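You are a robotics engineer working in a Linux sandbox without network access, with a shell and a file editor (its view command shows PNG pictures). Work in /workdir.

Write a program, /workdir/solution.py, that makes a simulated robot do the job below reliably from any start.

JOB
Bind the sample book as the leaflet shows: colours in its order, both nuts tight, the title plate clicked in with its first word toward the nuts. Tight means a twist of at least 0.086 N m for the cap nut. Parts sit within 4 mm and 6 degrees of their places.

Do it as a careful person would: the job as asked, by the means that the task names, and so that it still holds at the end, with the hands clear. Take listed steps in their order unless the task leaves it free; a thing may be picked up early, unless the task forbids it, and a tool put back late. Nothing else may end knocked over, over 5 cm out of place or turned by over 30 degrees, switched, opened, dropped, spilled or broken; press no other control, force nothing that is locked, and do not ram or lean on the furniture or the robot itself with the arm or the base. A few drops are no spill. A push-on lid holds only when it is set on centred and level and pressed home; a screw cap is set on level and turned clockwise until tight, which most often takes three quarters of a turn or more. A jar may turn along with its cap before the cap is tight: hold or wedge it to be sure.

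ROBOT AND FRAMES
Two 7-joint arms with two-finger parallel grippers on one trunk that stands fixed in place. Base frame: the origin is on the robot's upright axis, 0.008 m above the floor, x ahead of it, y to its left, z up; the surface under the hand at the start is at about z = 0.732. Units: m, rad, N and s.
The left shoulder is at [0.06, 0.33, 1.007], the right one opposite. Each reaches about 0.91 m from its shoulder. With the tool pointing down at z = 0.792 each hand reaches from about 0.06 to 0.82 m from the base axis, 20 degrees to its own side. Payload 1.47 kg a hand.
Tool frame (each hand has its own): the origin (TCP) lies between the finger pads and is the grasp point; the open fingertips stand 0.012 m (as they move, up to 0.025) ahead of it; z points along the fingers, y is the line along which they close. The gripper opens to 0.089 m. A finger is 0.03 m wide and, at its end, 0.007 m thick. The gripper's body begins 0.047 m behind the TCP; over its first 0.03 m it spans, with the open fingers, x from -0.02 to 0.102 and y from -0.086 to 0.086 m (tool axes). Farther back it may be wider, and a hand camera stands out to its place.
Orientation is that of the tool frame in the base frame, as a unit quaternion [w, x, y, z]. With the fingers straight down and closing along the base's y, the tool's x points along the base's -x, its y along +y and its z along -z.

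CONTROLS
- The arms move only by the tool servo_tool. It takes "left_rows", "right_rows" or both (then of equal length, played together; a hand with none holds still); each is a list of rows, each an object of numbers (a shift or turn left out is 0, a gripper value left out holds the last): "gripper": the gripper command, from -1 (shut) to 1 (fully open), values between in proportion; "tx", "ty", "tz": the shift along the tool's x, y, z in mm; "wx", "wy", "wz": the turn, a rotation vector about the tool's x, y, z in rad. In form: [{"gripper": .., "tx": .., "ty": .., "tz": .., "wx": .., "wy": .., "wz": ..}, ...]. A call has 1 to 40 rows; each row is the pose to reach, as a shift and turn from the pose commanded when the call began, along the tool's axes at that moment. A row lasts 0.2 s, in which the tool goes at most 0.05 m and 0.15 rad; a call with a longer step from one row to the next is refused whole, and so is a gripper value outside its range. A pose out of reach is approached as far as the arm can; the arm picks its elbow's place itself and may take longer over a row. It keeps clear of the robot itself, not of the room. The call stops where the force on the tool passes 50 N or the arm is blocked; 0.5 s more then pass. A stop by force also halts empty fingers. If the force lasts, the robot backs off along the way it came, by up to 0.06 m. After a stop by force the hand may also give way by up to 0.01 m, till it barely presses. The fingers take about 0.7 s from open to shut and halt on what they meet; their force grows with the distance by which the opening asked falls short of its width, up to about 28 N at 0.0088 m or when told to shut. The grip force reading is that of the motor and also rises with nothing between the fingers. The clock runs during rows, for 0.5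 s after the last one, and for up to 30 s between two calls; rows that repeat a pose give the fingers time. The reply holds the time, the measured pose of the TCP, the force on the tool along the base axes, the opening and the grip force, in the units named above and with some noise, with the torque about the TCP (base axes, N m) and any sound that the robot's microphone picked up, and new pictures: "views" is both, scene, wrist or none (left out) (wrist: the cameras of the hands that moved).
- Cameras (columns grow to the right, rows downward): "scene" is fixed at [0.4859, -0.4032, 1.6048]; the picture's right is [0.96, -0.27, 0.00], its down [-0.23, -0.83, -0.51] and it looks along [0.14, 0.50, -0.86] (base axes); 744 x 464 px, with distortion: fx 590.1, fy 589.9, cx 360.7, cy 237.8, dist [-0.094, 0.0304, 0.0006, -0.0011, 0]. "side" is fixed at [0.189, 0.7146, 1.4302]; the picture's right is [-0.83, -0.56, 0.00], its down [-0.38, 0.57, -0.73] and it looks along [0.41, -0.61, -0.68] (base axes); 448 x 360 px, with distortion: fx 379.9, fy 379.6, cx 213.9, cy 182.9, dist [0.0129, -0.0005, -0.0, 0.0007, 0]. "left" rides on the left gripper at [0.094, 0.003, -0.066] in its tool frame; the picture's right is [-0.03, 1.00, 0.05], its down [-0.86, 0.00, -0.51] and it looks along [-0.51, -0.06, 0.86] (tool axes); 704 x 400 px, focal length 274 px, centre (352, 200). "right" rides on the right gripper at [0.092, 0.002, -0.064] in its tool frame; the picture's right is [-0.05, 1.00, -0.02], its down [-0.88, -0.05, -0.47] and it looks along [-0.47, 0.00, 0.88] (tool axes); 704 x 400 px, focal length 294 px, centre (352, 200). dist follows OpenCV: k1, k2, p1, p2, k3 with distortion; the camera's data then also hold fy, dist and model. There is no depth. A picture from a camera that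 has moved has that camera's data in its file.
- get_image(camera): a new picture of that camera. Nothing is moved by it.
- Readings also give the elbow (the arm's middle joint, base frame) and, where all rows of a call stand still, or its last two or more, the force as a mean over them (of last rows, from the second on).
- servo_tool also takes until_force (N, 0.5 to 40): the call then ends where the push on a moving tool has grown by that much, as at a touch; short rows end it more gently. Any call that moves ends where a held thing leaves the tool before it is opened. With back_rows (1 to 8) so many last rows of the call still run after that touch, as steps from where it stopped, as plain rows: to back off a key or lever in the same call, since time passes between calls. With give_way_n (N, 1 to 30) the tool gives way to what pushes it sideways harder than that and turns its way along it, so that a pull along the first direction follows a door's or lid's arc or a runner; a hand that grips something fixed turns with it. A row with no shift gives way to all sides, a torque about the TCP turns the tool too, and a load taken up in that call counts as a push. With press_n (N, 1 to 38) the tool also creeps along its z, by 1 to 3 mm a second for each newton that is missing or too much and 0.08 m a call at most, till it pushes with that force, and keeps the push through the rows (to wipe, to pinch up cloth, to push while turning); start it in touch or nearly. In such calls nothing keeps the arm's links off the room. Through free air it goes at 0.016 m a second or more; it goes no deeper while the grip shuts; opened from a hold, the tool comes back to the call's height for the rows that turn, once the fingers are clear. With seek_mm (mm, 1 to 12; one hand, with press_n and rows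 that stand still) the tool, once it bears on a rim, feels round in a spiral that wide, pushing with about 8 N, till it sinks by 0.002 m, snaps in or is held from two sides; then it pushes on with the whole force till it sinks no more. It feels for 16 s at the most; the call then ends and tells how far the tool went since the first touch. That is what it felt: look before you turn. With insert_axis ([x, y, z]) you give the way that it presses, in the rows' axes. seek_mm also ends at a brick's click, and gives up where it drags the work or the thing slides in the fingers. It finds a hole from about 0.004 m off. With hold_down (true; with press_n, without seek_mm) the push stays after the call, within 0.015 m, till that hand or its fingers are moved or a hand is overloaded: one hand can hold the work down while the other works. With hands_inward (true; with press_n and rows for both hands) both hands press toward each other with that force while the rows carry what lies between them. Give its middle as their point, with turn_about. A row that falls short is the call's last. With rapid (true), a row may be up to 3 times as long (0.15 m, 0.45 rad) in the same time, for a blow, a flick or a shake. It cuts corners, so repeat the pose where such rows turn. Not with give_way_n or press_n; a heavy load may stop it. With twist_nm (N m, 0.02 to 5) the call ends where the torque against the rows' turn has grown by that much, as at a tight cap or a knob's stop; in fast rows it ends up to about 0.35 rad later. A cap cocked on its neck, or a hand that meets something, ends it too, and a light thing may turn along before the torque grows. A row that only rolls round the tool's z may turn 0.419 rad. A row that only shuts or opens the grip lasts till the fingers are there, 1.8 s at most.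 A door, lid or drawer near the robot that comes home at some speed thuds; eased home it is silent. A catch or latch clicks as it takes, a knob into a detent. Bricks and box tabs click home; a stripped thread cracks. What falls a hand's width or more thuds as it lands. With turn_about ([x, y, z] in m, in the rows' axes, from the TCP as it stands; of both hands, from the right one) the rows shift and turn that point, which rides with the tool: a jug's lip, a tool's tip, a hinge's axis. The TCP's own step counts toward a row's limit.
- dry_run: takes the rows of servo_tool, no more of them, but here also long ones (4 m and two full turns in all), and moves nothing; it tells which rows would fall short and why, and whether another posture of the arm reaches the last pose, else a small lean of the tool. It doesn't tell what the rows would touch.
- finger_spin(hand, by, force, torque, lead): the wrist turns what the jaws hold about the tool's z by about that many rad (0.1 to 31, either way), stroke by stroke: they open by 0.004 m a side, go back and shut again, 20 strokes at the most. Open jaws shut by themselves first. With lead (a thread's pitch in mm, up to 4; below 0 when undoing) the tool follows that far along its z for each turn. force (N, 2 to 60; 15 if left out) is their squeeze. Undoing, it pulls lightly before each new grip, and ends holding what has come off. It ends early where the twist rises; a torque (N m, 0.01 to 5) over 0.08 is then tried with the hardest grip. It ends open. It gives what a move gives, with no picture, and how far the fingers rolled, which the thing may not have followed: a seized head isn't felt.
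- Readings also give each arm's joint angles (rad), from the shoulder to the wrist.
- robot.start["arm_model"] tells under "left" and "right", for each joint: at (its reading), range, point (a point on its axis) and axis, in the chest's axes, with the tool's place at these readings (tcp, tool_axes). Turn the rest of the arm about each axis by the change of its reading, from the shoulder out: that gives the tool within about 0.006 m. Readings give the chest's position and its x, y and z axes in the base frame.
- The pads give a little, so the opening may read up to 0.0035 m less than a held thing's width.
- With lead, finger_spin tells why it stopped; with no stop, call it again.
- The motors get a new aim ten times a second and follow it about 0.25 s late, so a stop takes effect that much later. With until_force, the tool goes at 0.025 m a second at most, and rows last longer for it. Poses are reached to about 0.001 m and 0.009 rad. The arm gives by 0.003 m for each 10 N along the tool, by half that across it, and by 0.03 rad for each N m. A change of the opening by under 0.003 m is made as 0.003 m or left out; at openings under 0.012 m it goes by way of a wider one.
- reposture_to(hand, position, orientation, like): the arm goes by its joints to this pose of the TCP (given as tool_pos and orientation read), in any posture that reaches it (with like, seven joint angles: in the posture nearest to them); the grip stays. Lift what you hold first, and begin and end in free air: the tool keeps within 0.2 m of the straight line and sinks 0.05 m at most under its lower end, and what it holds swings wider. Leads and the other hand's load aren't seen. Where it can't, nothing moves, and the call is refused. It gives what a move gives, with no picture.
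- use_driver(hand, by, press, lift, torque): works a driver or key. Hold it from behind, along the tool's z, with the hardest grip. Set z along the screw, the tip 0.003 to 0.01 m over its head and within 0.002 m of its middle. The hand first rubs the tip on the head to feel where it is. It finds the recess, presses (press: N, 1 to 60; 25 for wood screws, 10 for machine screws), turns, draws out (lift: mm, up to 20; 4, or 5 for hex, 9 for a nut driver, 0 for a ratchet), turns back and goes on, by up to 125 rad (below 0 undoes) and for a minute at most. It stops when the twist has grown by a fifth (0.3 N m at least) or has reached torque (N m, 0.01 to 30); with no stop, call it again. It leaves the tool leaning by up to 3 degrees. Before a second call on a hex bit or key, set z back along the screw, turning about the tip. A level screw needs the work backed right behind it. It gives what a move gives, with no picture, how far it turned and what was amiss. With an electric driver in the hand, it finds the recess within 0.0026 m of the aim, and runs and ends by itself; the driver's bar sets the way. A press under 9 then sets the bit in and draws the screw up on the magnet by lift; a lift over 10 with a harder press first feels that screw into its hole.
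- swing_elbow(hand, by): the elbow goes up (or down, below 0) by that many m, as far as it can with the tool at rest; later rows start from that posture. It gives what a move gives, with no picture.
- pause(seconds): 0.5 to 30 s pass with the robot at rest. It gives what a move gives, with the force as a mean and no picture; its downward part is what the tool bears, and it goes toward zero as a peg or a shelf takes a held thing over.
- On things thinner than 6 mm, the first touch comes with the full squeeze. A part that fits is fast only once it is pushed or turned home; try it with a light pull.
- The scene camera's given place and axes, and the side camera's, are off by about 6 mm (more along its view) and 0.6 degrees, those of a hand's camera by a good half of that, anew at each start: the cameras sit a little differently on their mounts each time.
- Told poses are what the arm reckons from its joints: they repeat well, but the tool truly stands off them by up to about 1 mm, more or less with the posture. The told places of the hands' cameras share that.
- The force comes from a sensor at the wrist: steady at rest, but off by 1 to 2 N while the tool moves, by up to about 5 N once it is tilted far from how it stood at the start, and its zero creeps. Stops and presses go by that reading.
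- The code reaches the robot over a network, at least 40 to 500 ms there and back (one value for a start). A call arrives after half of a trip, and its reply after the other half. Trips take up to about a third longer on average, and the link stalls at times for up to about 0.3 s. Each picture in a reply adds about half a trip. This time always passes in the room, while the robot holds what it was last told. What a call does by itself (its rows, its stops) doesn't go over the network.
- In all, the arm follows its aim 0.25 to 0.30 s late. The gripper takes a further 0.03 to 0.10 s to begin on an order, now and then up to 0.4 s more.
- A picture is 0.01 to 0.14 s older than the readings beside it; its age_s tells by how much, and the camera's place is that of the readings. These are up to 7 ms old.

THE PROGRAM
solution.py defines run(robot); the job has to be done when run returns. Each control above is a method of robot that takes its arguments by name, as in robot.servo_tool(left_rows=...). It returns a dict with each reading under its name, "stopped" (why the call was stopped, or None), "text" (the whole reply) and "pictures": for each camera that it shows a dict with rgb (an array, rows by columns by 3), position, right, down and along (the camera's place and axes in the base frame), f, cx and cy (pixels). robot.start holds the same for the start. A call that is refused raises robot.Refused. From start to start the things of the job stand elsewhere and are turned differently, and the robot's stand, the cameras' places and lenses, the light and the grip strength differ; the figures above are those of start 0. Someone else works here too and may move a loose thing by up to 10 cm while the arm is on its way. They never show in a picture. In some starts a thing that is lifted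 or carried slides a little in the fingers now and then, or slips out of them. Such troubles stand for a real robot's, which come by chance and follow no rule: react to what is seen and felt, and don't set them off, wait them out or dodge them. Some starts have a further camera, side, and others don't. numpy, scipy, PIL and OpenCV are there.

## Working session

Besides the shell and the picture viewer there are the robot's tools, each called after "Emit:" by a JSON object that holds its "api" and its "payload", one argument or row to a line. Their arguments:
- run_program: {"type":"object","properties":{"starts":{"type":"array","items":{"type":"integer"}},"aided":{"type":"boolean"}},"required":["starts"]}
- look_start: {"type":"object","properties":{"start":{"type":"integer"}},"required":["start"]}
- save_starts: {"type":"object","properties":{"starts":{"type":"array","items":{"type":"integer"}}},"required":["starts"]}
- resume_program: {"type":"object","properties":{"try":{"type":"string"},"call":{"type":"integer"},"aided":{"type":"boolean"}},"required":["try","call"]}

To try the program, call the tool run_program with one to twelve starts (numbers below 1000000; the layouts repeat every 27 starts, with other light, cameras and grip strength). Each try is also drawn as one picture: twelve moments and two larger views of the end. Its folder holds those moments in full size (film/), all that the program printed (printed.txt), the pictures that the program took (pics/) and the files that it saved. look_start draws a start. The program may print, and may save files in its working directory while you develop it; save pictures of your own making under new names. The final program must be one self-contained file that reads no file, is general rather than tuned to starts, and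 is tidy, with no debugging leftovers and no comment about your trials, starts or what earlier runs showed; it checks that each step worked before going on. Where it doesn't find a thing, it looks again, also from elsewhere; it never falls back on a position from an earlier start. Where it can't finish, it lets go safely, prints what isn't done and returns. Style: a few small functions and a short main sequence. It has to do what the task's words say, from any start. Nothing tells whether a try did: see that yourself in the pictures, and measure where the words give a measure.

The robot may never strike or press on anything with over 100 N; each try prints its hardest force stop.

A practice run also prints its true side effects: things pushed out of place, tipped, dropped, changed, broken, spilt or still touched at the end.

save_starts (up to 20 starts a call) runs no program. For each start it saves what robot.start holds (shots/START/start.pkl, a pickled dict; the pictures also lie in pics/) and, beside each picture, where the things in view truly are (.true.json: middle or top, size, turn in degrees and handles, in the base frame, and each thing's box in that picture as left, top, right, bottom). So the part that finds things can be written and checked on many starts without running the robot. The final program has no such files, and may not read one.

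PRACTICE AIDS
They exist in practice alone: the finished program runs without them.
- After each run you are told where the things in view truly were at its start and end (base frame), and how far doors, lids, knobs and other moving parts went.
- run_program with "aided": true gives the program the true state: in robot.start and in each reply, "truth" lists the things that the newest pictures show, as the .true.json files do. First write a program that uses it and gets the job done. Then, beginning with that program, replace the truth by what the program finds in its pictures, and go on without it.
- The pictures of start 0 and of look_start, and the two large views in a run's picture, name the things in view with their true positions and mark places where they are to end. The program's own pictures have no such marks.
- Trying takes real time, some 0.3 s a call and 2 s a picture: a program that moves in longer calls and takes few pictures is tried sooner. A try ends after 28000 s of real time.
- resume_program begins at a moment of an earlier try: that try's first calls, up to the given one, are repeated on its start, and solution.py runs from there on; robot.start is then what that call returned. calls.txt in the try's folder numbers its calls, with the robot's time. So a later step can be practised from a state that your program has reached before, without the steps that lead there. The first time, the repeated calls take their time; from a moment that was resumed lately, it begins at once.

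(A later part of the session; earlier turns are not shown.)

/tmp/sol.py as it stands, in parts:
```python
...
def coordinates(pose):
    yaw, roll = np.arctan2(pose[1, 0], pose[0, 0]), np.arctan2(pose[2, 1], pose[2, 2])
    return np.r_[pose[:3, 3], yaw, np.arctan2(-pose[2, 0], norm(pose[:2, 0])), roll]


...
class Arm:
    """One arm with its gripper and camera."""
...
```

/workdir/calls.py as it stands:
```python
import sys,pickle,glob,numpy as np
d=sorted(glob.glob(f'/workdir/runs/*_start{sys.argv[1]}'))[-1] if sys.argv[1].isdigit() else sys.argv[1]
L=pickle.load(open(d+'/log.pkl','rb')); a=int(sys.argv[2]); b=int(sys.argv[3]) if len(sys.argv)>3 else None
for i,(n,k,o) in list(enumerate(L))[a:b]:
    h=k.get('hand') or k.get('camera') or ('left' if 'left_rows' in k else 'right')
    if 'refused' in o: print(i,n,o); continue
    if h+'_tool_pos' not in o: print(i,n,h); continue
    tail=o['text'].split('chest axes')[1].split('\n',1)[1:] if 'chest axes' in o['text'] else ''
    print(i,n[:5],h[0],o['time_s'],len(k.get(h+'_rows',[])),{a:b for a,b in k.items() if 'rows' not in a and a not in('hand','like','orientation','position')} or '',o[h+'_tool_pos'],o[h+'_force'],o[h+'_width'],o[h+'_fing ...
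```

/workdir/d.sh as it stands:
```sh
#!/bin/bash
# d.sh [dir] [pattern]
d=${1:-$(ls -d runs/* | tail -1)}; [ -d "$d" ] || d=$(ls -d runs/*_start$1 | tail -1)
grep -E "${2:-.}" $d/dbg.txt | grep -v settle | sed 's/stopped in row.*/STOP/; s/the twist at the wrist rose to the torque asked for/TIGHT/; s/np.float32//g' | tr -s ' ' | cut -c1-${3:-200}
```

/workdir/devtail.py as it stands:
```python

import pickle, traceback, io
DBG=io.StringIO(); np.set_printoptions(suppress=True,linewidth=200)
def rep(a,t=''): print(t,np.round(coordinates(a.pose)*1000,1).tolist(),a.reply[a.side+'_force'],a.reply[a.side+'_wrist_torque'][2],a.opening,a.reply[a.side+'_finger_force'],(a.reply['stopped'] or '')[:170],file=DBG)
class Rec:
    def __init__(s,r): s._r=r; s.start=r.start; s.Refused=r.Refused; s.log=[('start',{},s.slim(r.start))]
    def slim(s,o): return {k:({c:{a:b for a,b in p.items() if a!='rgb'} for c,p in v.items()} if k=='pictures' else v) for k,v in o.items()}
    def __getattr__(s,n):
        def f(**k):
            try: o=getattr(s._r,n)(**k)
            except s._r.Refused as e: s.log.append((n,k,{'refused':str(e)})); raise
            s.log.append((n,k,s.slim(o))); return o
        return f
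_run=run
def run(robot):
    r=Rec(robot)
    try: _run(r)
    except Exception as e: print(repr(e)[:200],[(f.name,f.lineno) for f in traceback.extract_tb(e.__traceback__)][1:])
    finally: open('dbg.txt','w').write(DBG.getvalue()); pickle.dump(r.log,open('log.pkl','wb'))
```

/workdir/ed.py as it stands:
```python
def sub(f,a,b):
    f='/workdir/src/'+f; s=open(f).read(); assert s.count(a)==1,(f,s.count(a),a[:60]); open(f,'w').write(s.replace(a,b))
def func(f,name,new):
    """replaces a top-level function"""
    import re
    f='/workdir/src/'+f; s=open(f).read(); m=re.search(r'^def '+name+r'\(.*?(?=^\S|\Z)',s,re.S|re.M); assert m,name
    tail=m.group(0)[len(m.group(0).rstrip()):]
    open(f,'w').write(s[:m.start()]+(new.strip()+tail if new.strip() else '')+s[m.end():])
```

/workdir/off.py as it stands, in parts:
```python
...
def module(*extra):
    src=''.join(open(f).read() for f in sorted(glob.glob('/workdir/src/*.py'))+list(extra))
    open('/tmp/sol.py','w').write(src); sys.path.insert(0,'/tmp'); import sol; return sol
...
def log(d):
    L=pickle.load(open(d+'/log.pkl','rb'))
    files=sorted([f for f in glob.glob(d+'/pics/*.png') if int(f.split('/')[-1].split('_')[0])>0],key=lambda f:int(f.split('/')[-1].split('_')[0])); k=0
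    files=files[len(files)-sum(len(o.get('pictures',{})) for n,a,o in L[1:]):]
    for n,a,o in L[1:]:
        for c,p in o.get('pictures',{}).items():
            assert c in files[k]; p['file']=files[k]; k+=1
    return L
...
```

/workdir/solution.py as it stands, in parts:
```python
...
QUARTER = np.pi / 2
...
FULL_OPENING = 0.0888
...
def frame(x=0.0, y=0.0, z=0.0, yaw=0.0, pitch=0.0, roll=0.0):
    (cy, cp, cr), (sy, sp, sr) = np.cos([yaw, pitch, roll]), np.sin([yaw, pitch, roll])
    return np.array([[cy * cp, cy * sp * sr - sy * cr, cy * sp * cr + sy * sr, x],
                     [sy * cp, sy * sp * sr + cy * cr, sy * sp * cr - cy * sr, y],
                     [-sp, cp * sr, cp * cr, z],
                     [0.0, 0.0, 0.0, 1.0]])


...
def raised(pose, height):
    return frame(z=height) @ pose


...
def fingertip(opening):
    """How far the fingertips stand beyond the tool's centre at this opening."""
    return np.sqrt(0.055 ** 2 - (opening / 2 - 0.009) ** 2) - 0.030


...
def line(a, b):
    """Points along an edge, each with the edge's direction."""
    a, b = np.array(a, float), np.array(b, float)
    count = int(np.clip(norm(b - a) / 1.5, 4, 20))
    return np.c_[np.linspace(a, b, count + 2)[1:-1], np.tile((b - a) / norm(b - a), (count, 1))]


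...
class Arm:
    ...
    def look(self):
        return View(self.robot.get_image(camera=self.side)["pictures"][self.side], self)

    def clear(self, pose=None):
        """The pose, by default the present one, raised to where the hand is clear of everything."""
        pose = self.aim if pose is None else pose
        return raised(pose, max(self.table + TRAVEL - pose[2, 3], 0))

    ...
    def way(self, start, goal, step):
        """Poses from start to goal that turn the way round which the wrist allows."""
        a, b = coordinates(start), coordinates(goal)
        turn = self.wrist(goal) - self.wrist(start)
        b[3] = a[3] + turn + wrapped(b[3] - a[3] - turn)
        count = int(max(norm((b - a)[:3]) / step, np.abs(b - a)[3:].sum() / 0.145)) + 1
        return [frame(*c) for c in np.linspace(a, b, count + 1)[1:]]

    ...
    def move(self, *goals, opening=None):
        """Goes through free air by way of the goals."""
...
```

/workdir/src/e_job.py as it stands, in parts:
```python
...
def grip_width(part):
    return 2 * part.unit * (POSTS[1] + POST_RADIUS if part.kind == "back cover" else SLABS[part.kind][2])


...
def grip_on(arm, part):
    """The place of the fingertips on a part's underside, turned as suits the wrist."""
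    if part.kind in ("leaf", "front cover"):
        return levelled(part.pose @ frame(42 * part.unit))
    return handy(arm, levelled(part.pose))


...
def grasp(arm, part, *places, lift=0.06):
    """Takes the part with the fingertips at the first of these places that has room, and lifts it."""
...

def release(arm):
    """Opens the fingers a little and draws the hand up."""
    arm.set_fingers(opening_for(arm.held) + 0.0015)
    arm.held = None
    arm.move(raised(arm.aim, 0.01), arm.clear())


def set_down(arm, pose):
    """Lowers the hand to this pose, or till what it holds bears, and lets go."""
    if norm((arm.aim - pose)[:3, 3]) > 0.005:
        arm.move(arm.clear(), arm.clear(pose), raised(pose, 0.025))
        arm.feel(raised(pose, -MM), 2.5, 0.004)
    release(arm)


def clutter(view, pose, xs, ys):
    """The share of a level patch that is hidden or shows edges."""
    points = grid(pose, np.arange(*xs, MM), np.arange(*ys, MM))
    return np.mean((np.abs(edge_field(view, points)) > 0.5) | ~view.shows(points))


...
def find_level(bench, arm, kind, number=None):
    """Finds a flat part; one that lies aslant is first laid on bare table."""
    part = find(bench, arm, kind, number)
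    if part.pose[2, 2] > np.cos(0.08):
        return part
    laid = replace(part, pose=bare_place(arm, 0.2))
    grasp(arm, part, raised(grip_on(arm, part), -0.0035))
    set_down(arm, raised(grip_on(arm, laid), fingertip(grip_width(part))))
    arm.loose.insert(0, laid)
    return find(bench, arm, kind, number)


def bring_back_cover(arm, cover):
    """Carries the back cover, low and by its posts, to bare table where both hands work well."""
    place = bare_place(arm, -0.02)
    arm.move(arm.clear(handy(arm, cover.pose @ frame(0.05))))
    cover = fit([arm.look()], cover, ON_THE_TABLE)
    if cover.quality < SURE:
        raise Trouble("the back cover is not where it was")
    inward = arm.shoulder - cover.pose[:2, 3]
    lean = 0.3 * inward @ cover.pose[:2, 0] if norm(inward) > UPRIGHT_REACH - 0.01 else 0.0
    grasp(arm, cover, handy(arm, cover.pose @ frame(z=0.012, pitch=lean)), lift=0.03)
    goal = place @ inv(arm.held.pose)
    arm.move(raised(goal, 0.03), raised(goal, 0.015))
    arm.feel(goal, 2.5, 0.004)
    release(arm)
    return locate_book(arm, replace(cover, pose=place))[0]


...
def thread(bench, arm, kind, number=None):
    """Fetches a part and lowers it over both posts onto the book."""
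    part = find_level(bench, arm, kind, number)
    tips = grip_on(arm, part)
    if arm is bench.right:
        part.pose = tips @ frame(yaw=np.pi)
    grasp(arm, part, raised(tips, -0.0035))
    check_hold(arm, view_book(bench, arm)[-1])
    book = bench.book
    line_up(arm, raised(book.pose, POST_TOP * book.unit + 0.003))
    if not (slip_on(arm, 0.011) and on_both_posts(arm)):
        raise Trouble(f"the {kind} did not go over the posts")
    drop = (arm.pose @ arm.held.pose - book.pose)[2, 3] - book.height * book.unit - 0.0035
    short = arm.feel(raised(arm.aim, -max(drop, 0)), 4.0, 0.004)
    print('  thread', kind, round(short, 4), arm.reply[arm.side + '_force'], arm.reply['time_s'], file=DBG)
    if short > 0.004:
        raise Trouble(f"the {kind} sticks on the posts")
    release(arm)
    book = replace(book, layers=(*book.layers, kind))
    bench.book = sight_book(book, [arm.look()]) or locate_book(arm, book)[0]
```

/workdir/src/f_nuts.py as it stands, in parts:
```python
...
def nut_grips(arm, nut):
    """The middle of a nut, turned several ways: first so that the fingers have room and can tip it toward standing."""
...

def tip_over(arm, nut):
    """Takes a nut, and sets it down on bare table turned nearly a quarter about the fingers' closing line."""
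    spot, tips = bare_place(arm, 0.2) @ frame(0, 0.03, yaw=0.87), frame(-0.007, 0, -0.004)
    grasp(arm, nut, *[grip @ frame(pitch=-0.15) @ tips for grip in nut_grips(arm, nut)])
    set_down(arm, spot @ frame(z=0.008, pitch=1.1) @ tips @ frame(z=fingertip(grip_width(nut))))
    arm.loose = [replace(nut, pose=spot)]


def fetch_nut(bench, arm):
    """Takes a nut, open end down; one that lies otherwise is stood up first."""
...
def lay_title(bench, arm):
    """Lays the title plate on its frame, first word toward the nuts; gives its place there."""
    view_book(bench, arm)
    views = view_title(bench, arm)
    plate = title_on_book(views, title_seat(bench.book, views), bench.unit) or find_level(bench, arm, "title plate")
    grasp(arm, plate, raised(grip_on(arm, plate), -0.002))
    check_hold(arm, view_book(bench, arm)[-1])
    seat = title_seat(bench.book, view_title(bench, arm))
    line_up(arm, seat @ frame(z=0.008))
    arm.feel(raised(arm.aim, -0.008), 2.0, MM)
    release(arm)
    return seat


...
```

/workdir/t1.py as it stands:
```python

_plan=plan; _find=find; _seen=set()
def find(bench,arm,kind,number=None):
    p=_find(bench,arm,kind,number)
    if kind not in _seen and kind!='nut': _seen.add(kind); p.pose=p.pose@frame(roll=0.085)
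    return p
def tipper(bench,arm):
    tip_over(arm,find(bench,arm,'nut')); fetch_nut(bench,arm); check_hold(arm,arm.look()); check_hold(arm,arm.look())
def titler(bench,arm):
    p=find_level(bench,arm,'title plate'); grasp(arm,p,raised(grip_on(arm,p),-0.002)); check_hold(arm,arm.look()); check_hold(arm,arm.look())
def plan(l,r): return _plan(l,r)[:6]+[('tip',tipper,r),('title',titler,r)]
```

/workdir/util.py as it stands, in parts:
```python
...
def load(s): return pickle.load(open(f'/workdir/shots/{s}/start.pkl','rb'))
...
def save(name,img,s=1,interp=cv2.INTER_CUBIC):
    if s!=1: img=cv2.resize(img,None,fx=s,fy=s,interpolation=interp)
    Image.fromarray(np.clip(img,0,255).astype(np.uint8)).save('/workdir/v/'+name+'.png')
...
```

```bash
cd /workdir && ./d.sh runs/038_start3 | sed -n '/== leaf 1/,$p' | cut -c1-110; echo; ./d.sh runs/038_start2 | sed -n '/== leaf 1/,$p' | cut -c1-110
```

```text
== leaf 1 119.3 89
found leaf 0 [0.6034 0.4409 0.7466] 90.0 0.98
 grasp [-41.9 0.8 -19. -0.4 0. 87.8] -0.0003 22.1 [0.7, -0.3, 1.0]
found leaf 0 [0.3906 0.2526 0.73 ] 90.3 0.98
 grasp [-42.3 0.4 -24.7 -2.1 -0. 2.8] -0.002 26.5 [0.1, -1.5, 5.5]
!! leaf 1: the left arm fell short (STOP
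== leaf 1 220.7 110
survey left [('le', (0.99)), ('le', (0.99)), ('le', (0.99)), ('le', (0.98)), ('le', (0.98)), ('le', (0.98)), (
found leaf 0 [0.458 0.0306 0.73 ] 88.8 0.97
 grasp [-41.7 -0.5 -24.8 4. -1.4 1.4] -0.002 27.2 [-0.4, 0.3, 3.5]
 book 2 [ 388.5 -19.4 731.1 1548.3] 0.9
 held [-41.8 0.3 -24.5 -1.7 -5.5 0.3] 0.89
 held [-41.7 0.2 -24.4 -1.7 -7.3 -0.2] 0.88
 held [-41.8 -0.3 -24.7 -1.9 -8.4 -1.1] 0.77
 thread leaf 0.0005 [0.6, -0.5, 0.4] 266.6
 book 1 [ 388.7 -20.1 731.1 1549.1] 0.94
== spacer 1 180.7 143
found spacer None [ 0.6209 -0.0474 0.7477] 96.8 0.95
 grasp [ -0.6 -0.1 -19.4 3137.8 -7.1 86. ] 0.0001 24.3 [-0.5, 0.2, -0.3]
found spacer None [ 0.3902 -0.2002 0.7303] 90.4 0.98
 grasp [ -0.1 0.4 -22.7 -3140. -1.4 -1.4] -0.0003 24.8 [-0.2, 0.5, 0.7]
 book 2 [ 387.6 -19.7 730.8 1553.3] 0.86
 held [ 0.3 0.2 -23.1 -3140.7 -9.1 -0.9] 0.78
 held [ 0.6 0.3 -22.9 -3140.1 -11.2 -1.1] 0.83
 caught 5.5
 held [ 0. -0. -22.7 -3139.8 -7.6 -1.1] 0.71
 thread spacer 0.0007 [-0.1, 0.3, -0.3] 325.4
 book 1 [ 386.9 -20. 730.8 1558.7] 0.87
== tip 331.5 178
survey right [('nu', (0.98)), ('nu', (0.97))]
 nut 1 [ 0.5364 -0.043 0.015 ] [ 0. 0. -1.] 0.3
 nut 1 [ 0.5387 -0.0395 0.0151] [0. 0. 1.] 0.98
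found nut None [ 0.5387 -0.0395 0.746 ] 0.0 0.98
 grasp [ 5.4 -0.8 -27.9 2793. -138.8 55. ] -0.0 20.6 [0.0, 0.3, -0.5]
 nut 1 [ 0.4201 -0.2028 0.015 ] [ 0. 0. -1.] 0.4
 nut 1 [ 0.421 -0.2029 0.0071] [0. 0. 1.] 0.66
 nut 36 [ 0.4212 -0.2024 0.0071] [ 0.77 -0.64 0. ] 0.66
found nut None [ 0.4212 -0.2024 0.7379] -40.0 0.66
 grasp [ 13.6 0.1 -22. 3117.6 1422.5 -23.9] -0.0003 24.7 [-0.2, 0.5, -0.8]
 nut 1 [ 0.4004 -0.2083 0.007 ] [ 0. 0. -1.] 0.26
 nut 1 [ 0.4037 -0.2047 0.007 ] [0. 0. 1.] 0.98
found nut None [ 0.4037 -0.2047 0.7378] 0.0 0.98
 grasp [ -0. -0.3 -27.4 1742.1 3.9 4.6] -0.0003 21.8 [-0.2, 0.7, -0.2]
 held [ -0.1 0.1 -27.8 0. -0. 0. ] 0.87
 held [ -0.1 0.1 -28. 0. -0. 0. ] 0.86
== title 432.7 235
survey right [('ti', (0.98))]
found title plate None [ 0.5158 -0.1627 0.7499] -116.1 0.99
 grasp [ 0.8 0.1 -22.9 1. -6.1 83.5] -0.0003 27.6 [-0.6, 2.0, 2.2]
found title plate None [ 0.387 -0.2277 0.7324] -72.9 0.99
!! title: the fingers met something beside the title plate 260
== title 479.3 261
survey right []
survey right [('ti', (0.95))]
found title plate None [ 0.3869 -0.2274 0.7328] -72.9 0.99
!! title: the fingers met something beside the title plate 282
== title 519.0 283
survey right [('ti', (0.86))]
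found title plate None [ 0.3868 -0.2272 0.7329] -72.9 0.99
!! title: the fingers met something beside the title plate 296
== title 543.7 297
survey right [('ti', (0.84))]
found title plate None [ 0.3869 -0.2274 0.7327] -72.9 0.99
!! title: the fingers met something beside the title plate 310

== leaf 1 96.7 81
found leaf 0 [0.5765 0.5031 0.7499] 89.3 0.97
 grasp [-41.6 0.8 -18.8 -1. 1.4 80.7] -0.0004 22.2 [0.4, -0.2, 0.7]
found leaf 0 [0.3897 0.2515 0.7343] 90.4 0.96
 grasp [-41.1 -0.2 -24.1 0.4 -0. 0. ] -0.0019 18.1 [-1.0, 0.5, 5.2]
 book 2 [ 389.5 -20.5 734.9 1566.9] 0.91
 held [-41.4 -0.2 -24.1 -0.2 -8.9 0.3] 0.83
 held [-41.3 0. -24.2 -0.2 -8.5 2.6] 0.84
 held [-41.2 0.4 -24. -0.2 -9.5 2.9] 0.76
 thread leaf 0.0006 [0.1, -0.1, -0.1] 215.4
 book 1 [ 389.4 -20.5 734.9 1570.4] 0.96
== spacer 1 161.0 116
found spacer None [ 0.6579 -0.0835 0.7507] 103.2 0.94
 grasp [ 0.4 1. -17.5 3140.6 0.6 79.4] -0.0004 23.5 [0.0, -0.1, 0.6]
found spacer None [ 0.3885 -0.1994 0.7347] 90.1 0.98
 grasp [ 0.2 -0.9 -22.8 -3140.1 -0. 0. ] -0.0 27.8 [-1.2, -0.3, 2.9]
 book 2 [ 389.5 -20.7 735.4 1562.4] 0.86
 held [ 0.8 -0.2 -23.4 3139.3 -3. -1.6] 0.68
 held [ 0.9 -0.1 -23.2 3140.6 6.1 -0.1] 0.77
 held [ 0.7 0.1 -23.4 3138.8 7.3 -0.7] 0.68
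 thread spacer 0.0012 [0.3, -0.3, 0.2] 275.6
 book 1 [ 389.7 -20.5 735.4 1564.6] 0.85
== tip 281.9 151
survey right [('nu', (0.98)), ('nu', (0.97))]
 nut 1 [ 0.5416 -0.1791 0.015 ] [ 0. 0. -1.] 0.35
 nut 1 [ 0.5421 -0.1771 0.007 ] [0. 0. 1.] 0.99
found nut None [ 0.5421 -0.1771 0.7424] 0.0 0.99
 grasp [ 6.2 -0. -28.3 -1570.7 -1.4 -145.8] -0.0003 25.7 [-0.3, -0.1, 0.5]
 nut 1 [ 0.4226 -0.2007 0.007 ] [ 0. 0. -1.] 0.34
 nut 1 [ 0.4226 -0.2027 0.007 ] [0. 0. 1.] 0.62
 nut 36 [ 0.4223 -0.2025 0.0073] [ 0.77 -0.64 0. ] 0.66
found nut None [ 0.4223 -0.2025 0.7427] -40.0 0.66
 grasp [ 12.9 1.5 -21.5 3114. 1418. -25.6] -0.0003 24.1 [-0.7, -0.5, 0.4]
!! tip: the right arm fell short (STOP
== tip 371.0 194
survey right [('nu', (0.95)), ('nu', (0.9)), ('nu', (0.61))]
 nut 1 [0.5107 0.0141 0.015 ] [ 0. 0. -1.] 0.36
 nut 1 [0.5102 0.0138 0.0147] [0. 0. 1.] 0.98
found nut None [0.5102 0.0138 0.7501] 0.0 0.98
 grasp [ 6.5 -0.2 -27.5 1745.2 -24.4 148.6] -0.0003 23.6 [-1.2, 0.4, 2.6]
 nut 1 [ 0.4006 -0.2027 0.007 ] [ 0. 0. -1.] 0.4
 nut 1 [ 0.3994 -0.2013 0.0071] [0. 0. 1.] 0.64
 nut 36 [ 0.3986 -0.2017 0.007 ] [ 0.77 -0.64 0. ] 0.63
found nut None [ 0.3986 -0.2017 0.7424] -40.0 0.63
 grasp [ 12. -4.2 -21.5 -3138.2 1422.6 775.7] 0.0035 27.9 [-0.6, -0.4, 0.7]
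!! tip: the fingers did not close on the nut 232
== tip 442.5 235
survey right [('nu', (0.92)), ('nu', (0.9))]
 nut 1 [ 0.4267 -0.202 0.007 ] [ 0. 0. -1.] 0.41
 nut 1 [ 0.4255 -0.2002 0.0072] [0. 0. 1.] 0.64
 nut 36 [ 0.4256 -0.2 0.007 ] [ 0.77 -0.64 0. ] 0.63
found nut None [ 0.4256 -0.2 0.7424] -40.0 0.63
 grasp [ 13.3 -1.8 -22.1 -3134.6 1416.5 352.4] 0.0023 27.6 [-0.2, -0.3, 0.5]
!! tip: the right arm fell short (STOP
== tip 499.5 263
 nut 1 [ 0.4031 -0.1978 0.007 ] [ 0. 0. -1.] 0.44
 nut 1 [ 0.4031 -0.1978 0.007 ] [0. 0. 1.] 0.63
 nut 36 [ 0.4032 -0.1988 0.007 ] [ 0.77 -0.64 0. ] 0.59
found nut None [ 0.4032 -0.1988 0.7424] -40.0 0.59
 grasp [ 11.8 -4.6 -21.3 3133.5 1422.7 760.2] 0.0035 28.2 [-0.1, -0.6, 0.9]
!! tip: the fingers did not close on the nut 277
```

```bash
cd /workdir && cat > jl.py <<'E'
import sys,pickle,glob,numpy as np,types
from off import module
S=module(); np.set_printoptions(suppress=True,linewidth=200,precision=2)
L=pickle.load(open(sys.argv[1]+'/log.pkl','rb')); h=sys.argv[4] if len(sys.argv)>4 else 'right'
for i in range(int(sys.argv[2]),int(sys.argv[3])):
    n,k,o=L[i]
    if h+'_rows' in k or k.get('hand')==h: print(i,S.coordinates(S.Arm(types.SimpleNamespace(start=o),h).pose),np.round(o[h+'_joint angles'],1),np.array(o[h+'_elbow']),'S' if o['stopped'] else '')
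E
python jl.py runs/038_start2 163 195; echo;  python jl.py runs/038_start2 258 263; echo; python jl.py runs/038_start3 212 221
```

```text
163 [ 0.44 -0.22  0.98 -1.57 -0.    0.  ] [ 0.  -0.3  0.3  2.3  0.1  1.1 -1.4] [ 0.03 -0.32  1.3 ] 
165 [ 0.54 -0.24  0.82 -1.57  0.15 -0.  ] [-0.   0.3  0.2  2.2  0.1  0.7 -1.5] [ 0.19 -0.33  1.27] 
167 [ 0.54 -0.19  0.78  1.57 -0.15  0.  ] [ 0.3  0.4 -0.1  2.1  0.3  0.6  1.6] [ 0.21 -0.28  1.26] 
168 [ 0.54 -0.19  0.76  1.57 -0.15  0.  ] [ 0.3  0.4 -0.1  2.1  0.3  0.6  1.6] [ 0.22 -0.28  1.25] 
169 [ 0.54 -0.19  0.76  1.57 -0.15  0.  ] [ 0.3  0.4 -0.1  2.1  0.3  0.6  1.6] [ 0.22 -0.28  1.25] 
170 [ 0.54 -0.19  0.82  1.57 -0.15  0.  ] [ 0.3  0.3 -0.1  2.1  0.3  0.7  1.6] [ 0.19 -0.29  1.27] 
171 [ 0.43 -0.21  0.78 -0.71  1.09 -0.01] [ 0.4  0.8 -0.5  1.8  0.8  1.8 -3. ] [ 0.3  -0.26  1.18] 
172 [ 0.43 -0.21  0.78 -0.71  1.09 -0.01] [ 0.4  0.8 -0.5  1.8  0.8  1.8 -3. ] [ 0.3  -0.26  1.18] 
173 [ 0.43 -0.21  0.76 -0.71  1.1  -0.  ] [ 0.4  0.9 -0.5  1.7  0.8  1.8 -3. ] [ 0.31 -0.26  1.16] 
174 [ 0.43 -0.21  0.76 -0.71  1.1  -0.01] [ 0.4  0.9 -0.5  1.7  0.8  1.8 -3. ] [ 0.31 -0.26  1.16] 
175 [ 0.43 -0.21  0.85 -0.71  1.1  -0.01] [ 0.4  0.7 -0.5  1.8  0.8  1.9 -2.9] [ 0.27 -0.27  1.21] 
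176 [ 0.39 -0.26  0.82 -1.57  0.14  0.  ] [ 0.6 -0.2 -0.5  2.7  0.1  0.6 -1.5] [ 0.06 -0.36  1.3 ] 
178 [ 0.45 -0.26  0.82 -1.57  0.14  0.  ] [ 0.6  0.  -0.5  2.5  0.3  0.6 -1.7] [ 0.11 -0.32  1.3 ] 
180 [ 0.44 -0.22  0.98 -1.58  0.   -0.  ] [ 0.7 -0.3 -0.3  2.3 -0.1  1.1 -1.2] [ 0.05 -0.36  1.3 ] 
182 [ 0.42 -0.26  0.82 -1.57  0.14 -0.  ] [ 0.6 -0.1 -0.5  2.6  0.2  0.6 -1.6] [ 0.09 -0.34  1.3 ] 
184 [ 0.43 -0.21  0.78  2.45 -0.15 -0.  ] [ 0.5  0.2 -0.2  2.5  0.3  0.6  0.7] [ 0.15 -0.3   1.29] 
185 [ 0.43 -0.21  0.76  2.45 -0.15 -0.  ] [ 0.5  0.2 -0.2  2.5  0.3  0.6  0.7] [ 0.16 -0.29  1.28] 
186 [ 0.43 -0.21  0.76  2.45 -0.15 -0.  ] [ 0.5  0.2 -0.2  2.5  0.3  0.6  0.7] [ 0.16 -0.29  1.28] 
187 [ 0.43 -0.21  0.82  2.45 -0.15 -0.  ] [ 0.5  0.  -0.2  2.4  0.2  0.8  0.8] [ 0.12 -0.31  1.3 ] 
188 [ 0.42 -0.2   0.85 -2.5   0.39 -0.01] [ 0.8 -0.3 -0.5  2.8  0.   0.2 -0.4] [ 0.05 -0.38  1.3 ] S
189 [ 0.43 -0.21  0.79  2.45 -0.15  0.  ] [ 0.5  0.1 -0.2  2.5  0.2  0.7  0.8] [ 0.15 -0.3   1.29] 
190 [ 0.43 -0.21  0.76  2.45 -0.16  0.  ] [ 0.5  0.2 -0.2  2.5  0.3  0.6  0.7] [ 0.16 -0.29  1.28] S
191 [ 0.43 -0.21  0.76  2.45 -0.16  0.  ] [ 0.5  0.2 -0.2  2.5  0.3  0.6  0.7] [ 0.16 -0.29  1.28] 
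192 [ 0.43 -0.21  0.85  2.45 -0.15  0.  ] [ 0.5 -0.  -0.2  2.4  0.2  0.8  0.8] [ 0.1  -0.32  1.3 ] 
193 [ 0.55 -0.3   0.92 -1.57 -0.01  0.  ] [ 0.3  0.1 -0.2  2.   0.   1.  -1.5] [ 0.14 -0.32  1.29] 
194 [ 0.6  -0.27  0.92 -1.57 -0.01  0.  ] [ 0.3  0.3 -0.2  1.8  0.1  1.  -1.5] [ 0.19 -0.3   1.27] 

258 [ 0.44 -0.2   0.79  2.79 -0.16  0.  ] [-0.2  0.2  0.5  2.4 -0.   0.7  0.6] [ 0.17 -0.33  1.29] 
259 [ 0.44 -0.2   0.76  2.79 -0.16  0.  ] [-0.2  0.3  0.5  2.4 -0.1  0.6  0.7] [ 0.18 -0.33  1.28] S
260 [ 0.44 -0.2   0.76  2.79 -0.16  0.  ] [-0.2  0.3  0.5  2.4 -0.1  0.6  0.7] [ 0.18 -0.33  1.28] 
261 [ 0.43 -0.2   0.85  2.79 -0.16  0.  ] [-0.2  0.   0.5  2.4  0.1  0.9  0.6] [ 0.12 -0.32  1.3 ] 
262 [ 0.55 -0.3   0.92 -1.57 -0.    0.  ] [-0.4  0.1  0.5  2.  -0.1  1.  -1.5] [ 0.15 -0.34  1.29] 

212 [ 0.43 -0.21  0.76  2.44 -0.15 -0.  ] [-0.4  0.3  0.7  2.5 -0.1  0.5  1. ] [ 0.18 -0.35  1.28] 
213 [ 0.43 -0.21  0.82  2.44 -0.15 -0.  ] [-0.5  0.1  0.7  2.5  0.1  0.7  0.9] [ 0.13 -0.32  1.3 ] 
214 [ 0.41 -0.21  0.78 -0.7   1.1   0.  ] [ 0.1  0.7 -0.1  1.9  0.6  1.6 -2.8] [ 0.29 -0.32  1.2 ] 
215 [ 0.41 -0.21  0.76 -0.7   1.11  0.01] [ 0.1  0.8 -0.1  1.8  0.6  1.6 -2.9] [ 0.3  -0.32  1.18] S
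216 [ 0.41 -0.21  0.76 -0.7   1.11  0.01] [ 0.1  0.8 -0.1  1.8  0.6  1.6 -2.9] [ 0.3  -0.32  1.18] 
217 [ 0.41 -0.21  0.85 -0.7   1.1   0.01] [ 0.1  0.5 -0.1  1.9  0.6  1.7 -2.8] [ 0.26 -0.33  1.23] 
218 [ 0.37 -0.26  0.82 -1.57  0.14  0.  ] [ 0.1 -0.2  0.1  2.8  0.3  0.6 -1.7] [ 0.04 -0.33  1.3 ] 
220 [ 0.43 -0.26  0.82 -1.57  0.14  0.  ] [ 0.1 -0.   0.   2.6  0.3  0.6 -1.7] [ 0.1  -0.32  1.3 ] 
```

```bash
cd /workdir && python - <<'E'
from ed import *
func('e_job.py','bare_place','''
def bare_place(arm, x, y):
    """A place on the table near this one, with room for a cover that points to the arm's side."""
    arm.move(arm.clear(), frame(x + 0.05, y + 0.02 * arm.sign, 0.98, arm.sign * QUARTER), opening=FULL_OPENING)
    view = arm.look()
    places = [frame(x + ahead, y + aside, arm.table, arm.sign * QUARTER)
              for ahead in (0.0, -0.02, 0.03, 0.06) for aside in (0.0, -0.03, 0.03)]
    return min(places, key=lambda pose: round(clutter(view, pose, (-0.025, 0.13), (-0.045, 0.045)), 2))
''')
sub('e_job.py','bare_place(arm, 0.2))','bare_place(arm, 0.42, 0.2 * arm.sign))')
sub('e_job.py','bare_place(arm, -0.02)','bare_place(arm, 0.39, -0.02)')
sub('e_job.py','''    grasp(arm, part, raised(grip_on(arm, part), -0.0035))
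''','''    pinch(arm, part)
''')
sub('e_job.py','''def release(arm):''','''def pinch(arm, part):
    """Takes a flat part by its edges, a little farther along if something is in the way."""
    depth = 0.002 if part.kind == "title plate" else 0.0035
    grasp(arm, part, *[grip_on(arm, part) @ frame(x, 0, -depth) for x in (0.0, 0.012, -0.012)])


def release(arm):''')
sub('e_job.py','''    tips = grip_on(arm, part)
    if arm is bench.right:
        part.pose = tips @ frame(yaw=np.pi)
    grasp(arm, part, raised(tips, -0.0035))
''','''    if arm is bench.right:
        part.pose = grip_on(arm, part) @ frame(yaw=np.pi)
    pinch(arm, part)
''')
sub('f_nuts.py','grasp(arm, plate, raised(grip_on(arm, plate), -0.002))','pinch(arm, plate)')
func('f_nuts.py','tip_over','''
def tip_over(arm, nut):
    """Takes a nut, and sets it down on bare table turned nearly a quarter about the fingers' closing line."""
    spot, tips = bare_place(arm, 0.42, -0.2) @ frame(yaw=0.7), frame(-0.007, 0, -0.004)
    grasp(arm, nut, *[grip @ frame(pitch=-0.15) @ tips for grip in nut_grips(arm, nut)])
    arm.move(arm.clear(), arm.clear(spot))
    set_down(arm, spot @ frame(z=0.008, pitch=1.1) @ tips @ frame(z=fingertip(grip_width(nut))))
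    arm.loose = [replace(nut, pose=spot)]
''')
E
sed -i "s/grasp(arm,p,raised(grip_on(arm,p),-0.002))/pinch(arm,p)/" t1.py; cat src/*.py t1.py devtail.py > solution.py
```

```text
(no output)
```

Emit:
{"api": "run_program", "payload": {
  "starts": [2,4]
}}

```text
start 2: the program ran to its end; ended at 649 s after 333 calls; force stops 1, the hardest at 50 N; side effects: book spine board was pushed out of place; picture: runs/039_start2/film.png
truly, at the start (base frame, m): back cover middle [0.567, 0.151, 0.76], turned 98.0 degrees; green sample leaf middle [0.577, 0.502, 0.753], turned 89.0 degrees; spacer middle [0.668, 0.023, 0.752], turned 89.0 degrees; red sample leaf middle [0.515, 0.348, 0.753], turned 97.0 degrees; spacer middle [0.663, -0.038, 0.752], turned 96.0 degrees; blue sample leaf middle [0.75, 0.373, 0.753], turned 97.0 degrees; spacer middle [0.659, -0.088, 0.752], turned 75.0 degrees; yellow sample leaf middle [0.503, 0.498, 0.753], turned 80.0 degrees; spacer middle [0.737, -0.143, 0.752], turned -85.0 degrees; purple sample leaf middle [0.592, 0.359, 0.753], turned -83.0 degrees; spacer middle [0.756, 0.01, 0.752], turned -107.0 degrees; orange sample leaf middle [0.65, 0.509, 0.753], turned -96.0 degrees; spacer middle [0.753, -0.038, 0.752], turned -91.0 degrees; black sample leaf middle [0.729, 0.521, 0.753], turned 91.0 degrees; spacer middle [0.745, -0.084, 0.752], turned -76.0 degrees; front cover middle [0.667, 0.365, 0.753], turned 97.0 degrees
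truly, at the end (base frame, m): back cover middle [0.391, 0.033, 0.76], turned 90.0 degrees; green sample leaf middle [0.391, 0.032, 0.741], turned 90.0 degrees; spacer middle [0.581, 0.023, 0.752], turned 89.0 degrees; red sample leaf middle [0.515, 0.348, 0.753], turned 97.0 degrees; spacer middle [0.576, -0.037, 0.752], turned 96.0 degrees; blue sample leaf middle [0.75, 0.373, 0.753], turned 97.0 degrees; spacer middle [0.572, -0.088, 0.752], turned 74.0 degrees; yellow sample leaf middle [0.503, 0.498, 0.753], turned 80.0 degrees; spacer middle [0.65, -0.143, 0.752], turned -85.0 degrees; purple sample leaf middle [0.592, 0.359, 0.753], turned -83.0 degrees; spacer middle [0.669, 0.011, 0.752], turned -107.0 degrees; orange sample leaf middle [0.65, 0.509, 0.753], turned -96.0 degrees; spacer middle [0.391, -0.019, 0.742], turned -89.0 degrees; black sample leaf middle [0.729, 0.521, 0.753], turned 91.0 degrees; spacer middle [0.658, -0.084, 0.752], turned -76.0 degrees; front cover middle [0.667, 0.365, 0.753], turned 97.0 degrees
title: no title plate is to be seen
title: no title plate is to be seen
title: no title plate is to be seen
title: no title plate is to be seen
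Not done: title

start 4: the program ran to its end; ended at 821 s after 362 calls; force stops 0; side effects: none; picture: runs/039_start4/film.png
truly, at the start (base frame, m): back cover middle [0.671, 0.022, 0.777], turned 63.0 degrees; green sample leaf middle [0.813, 0.2, 0.77], turned 89.0 degrees; spacer middle [0.707, -0.115, 0.768], turned 74.0 degrees; red sample leaf middle [0.614, 0.384, 0.77], turned 86.0 degrees; spacer middle [0.743, -0.29, 0.768], turned -90.0 degrees; blue sample leaf middle [0.743, 0.206, 0.77], turned 85.0 degrees; spacer middle [0.676, -0.218, 0.768], turned -127.0 degrees; yellow sample leaf middle [0.672, 0.21, 0.77], turned -97.0 degrees; spacer middle [0.663, -0.266, 0.768], turned -108.0 degrees; purple sample leaf middle [0.685, 0.379, 0.77], turned 87.0 degrees; spacer middle [0.789, -0.141, 0.768], turned 71.0 degrees; orange sample leaf middle [0.757, 0.372, 0.77], turned 85.0 degrees; spacer middle [0.779, -0.194, 0.768], turned 36.0 degrees; black sample leaf middle [0.825, 0.363, 0.77], turned -94.0 degrees; spacer middle [0.757, -0.247, 0.768], turned 66.0 degrees; front cover middle [0.602, 0.214, 0.771], turned 84.0 degrees
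truly, at the end (base frame, m): back cover middle [0.39, 0.037, 0.777], turned 90.0 degrees; green sample leaf middle [0.39, 0.036, 0.756], turned 89.0 degrees; spacer middle [0.389, -0.017, 0.757], turned 90.0 degrees; red sample leaf middle [0.547, 0.384, 0.77], turned 86.0 degrees; spacer middle [0.685, -0.289, 0.768], turned -91.0 degrees; blue sample leaf middle [0.676, 0.206, 0.77], turned 85.0 degrees; spacer middle [0.618, -0.217, 0.768], turned -128.0 degrees; yellow sample leaf middle [0.606, 0.21, 0.77], turned -97.0 degrees; spacer middle [0.605, -0.265, 0.768], turned -108.0 degrees; purple sample leaf middle [0.618, 0.379, 0.77], turned 88.0 degrees; spacer middle [0.732, -0.141, 0.768], turned 70.0 degrees; orange sample leaf middle [0.69, 0.372, 0.77], turned 85.0 degrees; spacer middle [0.722, -0.194, 0.768], turned 36.0 degrees; black sample leaf middle [0.758, 0.363, 0.77], turned -94.0 degrees; spacer middle [0.699, -0.246, 0.768], turned 65.0 degrees; front cover middle [0.535, 0.213, 0.771], turned 84.0 degrees
title: no title plate is to be seen
title: no title plate is to be seen
title: no title plate is to be seen
title: no title plate is to be seen
Not done: title
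```

```bash
cd /workdir && for s in 2 4; do ./d.sh runs/039_start$s | sed -n '/== tip/,$p' | grep -v " nut [0-9]" | cut -c1-110 | uniq -c; done; python calls.py runs/039_start2 0 400 | grep -B4 -A3 "passed" | cut -c1-220; cat > sv.py <<'E'
# python sv.py dir call... : the pictures at or after these calls
from off import *
L=log(sys.argv[1]); ims=[]
for c in map(int,sys.argv[2:]):
    i=next(i for i in range(c,len(L)) if L[i][2].get('pictures')); im=np.array(Image.open(list(L[i][2]['pictures'].values())[0]['file']).convert('RGB'))
    cv2.putText(im,str(i),(3,14),0,0.5,(255,0,0),1); ims.append(im)
save('a',tile(ims,2))
E
```

```text
      1 == tip 283.1 150
      1 survey right [('nu', (0.99)), ('nu', (0.95))]
      1 found nut None [ 0.542 -0.1767 0.7423] 0.0 0.99
      1  grasp [ 5.4 0.7 -27.8 -1576.4 -0.4 -152.9] -0.0003 25.5 [-0.4, -0.3, 0.3]
      1 survey right [('nu', (0.96)), ('nu', (0.9))]
      1 found nut None [0.5101 0.0128 0.7498] 0.0 0.98
      1  grasp [ 0.1 -1. -27.9 1744.9 0.2 -2.8] -0.0003 24.3 [-0.2, 0.0, 0.5]
      1  held [ -0. 0.1 -28.1 0. -0. 0. ] 0.69
      1  held [ -0.1 0.2 -28. 0. -0. 0. ] 0.7
      1 == title 372.3 204
      1 survey right [('ti', (0.96)), ('ti', (0.65))]
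      1 found title plate None [ 0.4854 -0.1087 0.7531] -99.3 0.98
      1  grasp [ 0.9 0.4 -23.8 -1.6 -5.4 88.3] -0.0002 22.0 [-0.7, 0.1, 0.0]
      1 survey right [('ti', (0.98))]
      2 survey right []
      1 !! title: no title plate is to be seen 254
      1 == title 478.4 255
      1 survey right [('ti', (0.98))]
      2 survey right []
      1 !! title: no title plate is to be seen 281
      1 == title 536.4 282
      1 survey right []
      1 survey right [('ti', (0.98))]
      1 survey right []
      1 !! title: no title plate is to be seen 308
      1 == title 594.5 309
      3 survey right []
      1 !! title: no title plate is to be seen 333
      1 == tip 419.0 182
      1 survey right [('nu', (0.97)), ('nu', (0.97))]
      1 found nut None [ 0.5655 -0.1315 0.767 ] 0.0 0.98
      1  grasp [ 5.8 0.3 -28.3 1228.2 52.4 144.7] -0.0003 25.3 [-0.6, 0.4, 0.5]
      1 found nut None [ 0.4221 -0.2012 0.7586] -50.0 0.72
      1  grasp [ 13.9 0.5 -21.8 -3126.7 1419.3 13.2] -0.0003 20.8 [-0.4, 0.4, 0.2]
      1 found nut None [ 0.4259 -0.2338 0.7584] 0.0 0.98
      1  grasp [ 0.1 -0. -27.7 1919. 2.3 3.3] -0.0003 20.0 [-0.5, 0.6, 0.3]
      1  held [ 0. 0.2 -27.9 0. -0. 0. ] 0.85
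      1  held [ 0. 0.3 -27.8 0. -0. 0. ] 0.86
      1 == title 542.9 241
      1 survey right [('ti', (0.98))]
      1 found title plate None [ 0.5221 -0.2111 0.7696] 74.7 0.99
      1  grasp [ -0.7 -0.2 -22.9 3140.6 -0.8 79.4] 0.0 27.4 [-0.6, 0.6, 0.3]
      3 survey right []
      1 !! title: no title plate is to be seen 287
      1 == title 647.7 288
      3 survey right []
      1 !! title: no title plate is to be seen 312
      1 == title 706.2 313
      3 survey right []
      1 !! title: no title plate is to be seen 337
      1 == title 763.9 338
      3 survey right []
      1 !! title: no title plate is to be seen 362
94 get_image left
95 servo l 190.1 7  [0.4192, 0.2414, 0.7682] [-0.1, -0.1, 0.1] 0.06 0.1  
96 servo l 192.2 6 {'until_force': 2.5} [0.4195, 0.241, 0.7555] [0.2, 0.1, 0.7] 0.06 0.4 stopped in row 6 (left hand): the force on the tool changed  
97 servo l 193.6 3  [0.4194, 0.2411, 0.7567] [0.1, 0.0, 0.1] 0.06 0.0  
98 servo l 194.6 2  [0.4197, 0.2408, 0.7582] [-0.2, -0.3, 0.8] 0.0493 18.5 stopped in row 1 (left hand): the force on the tool passed i 
99 servo l 196.3 5  [0.4195, 0.2412, 0.8184] [0.1, -0.1, -0.4] 0.0493 18.6  
100 servo l 198.8 9  [0.4598, 0.0193, 0.85] [0.0, 0.0, -0.3] 0.0493 18.6  
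101 get_image left
```

```bash
cd /workdir && python calls.py runs/039_start2 219 229 80| cut -c1-150; python calls.py runs/039_start4 256 264 80 | cut -c1-150; python sv.py runs/039_start2 176 222; cp v/a.png v/b.png;  python sv.py runs/039_start4 258 272; python -c "
from PIL import Image; import numpy as np
Image.fromarray(np.vstack([np.array(Image.open('v/%s.png'%n)) for n in 'ba'])).resize((1126,640)).save('v/a.png')"
```

```text
219 servo r 401.8 5  [0.4853, -0.1083, 0.837] [-0.2, 0.5, 0.0] 0.0227 22.3  stops so far: 1, the hardest at 50 N
220 servo r 404.1 8  [0.4795, -0.2001, 0.7853] [-0.6, -0.2, -0.4] 0.0227 22.2  stops so far: 1, the hardest at 50 N
221 servo r 406.2 7 {'until_force': 2.5} [0.48, -0.1996, 0.7604] [-0.4, -0.4, 1.3] 0.0227 22.5  stops so far: 1, the hardest at 50 N
222 servo r 407.5 2  [0.4799, -0.1998, 0.7597] [-0.7, 0.1, 0.2] 0.0315 0.1  stops so far: 1, the hardest at 50 N
223 servo r 409.4 6  [0.4803, -0.2001, 0.851] [-0.6, 0.0, -0.3] 0.0315 0.0  stops so far: 1, the hardest at 50 N
224 servo r 411.3 4  [0.4804, -0.2001, 0.851] [-0.6, -0.2, -0.2] 0.0607 0.0  stops so far: 1, the hardest at 50 N
225 get_image right
226 servo r 416.3 14  [0.6541, -0.1482, 0.8502] [0.0, -0.1, 0.0] 0.0607 0.1  stops so far: 1, the hardest at 50 N
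227 get_image right
228 servo r 421.4 14  [0.6007, -0.2699, 0.9199] [-0.8, 0.2, 0.0] 0.0887 0.1  stops so far: 1, the hardest at 50 N
256 servo r 578.1 5  [0.5219, -0.2118, 0.8522] [-0.4, 0.8, -0.1] 0.0241 27.3  
257 servo r 580.6 8  [0.4197, -0.2007, 0.8009] [-0.6, 0.5, 0.1] 0.0241 27.9  
258 servo r 582.5 7 {'until_force': 2.5} [0.4203, -0.2008, 0.7911] [-0.7, 0.7, 1.3] 0.0241 28.4 stopped in row 5 (right hand): the force on the tool c
259 servo r 584.1 2  [0.4203, -0.2008, 0.791] [-0.6, 0.5, 0.3] 0.0328 0.0  
260 servo r 586.1 5  [0.4197, -0.2004, 0.8664] [-0.5, 0.7, 0.2] 0.0328 0.1  
261 servo r 588.3 4  [0.4191, -0.1994, 0.8663] [-0.8, 0.5, 0.1] 0.0619 0.0  
262 get_image right
263 servo r 592.9 9  [0.5993, -0.2694, 0.9198] [-0.9, 0.3, 0.1] 0.0889 0.1  
```

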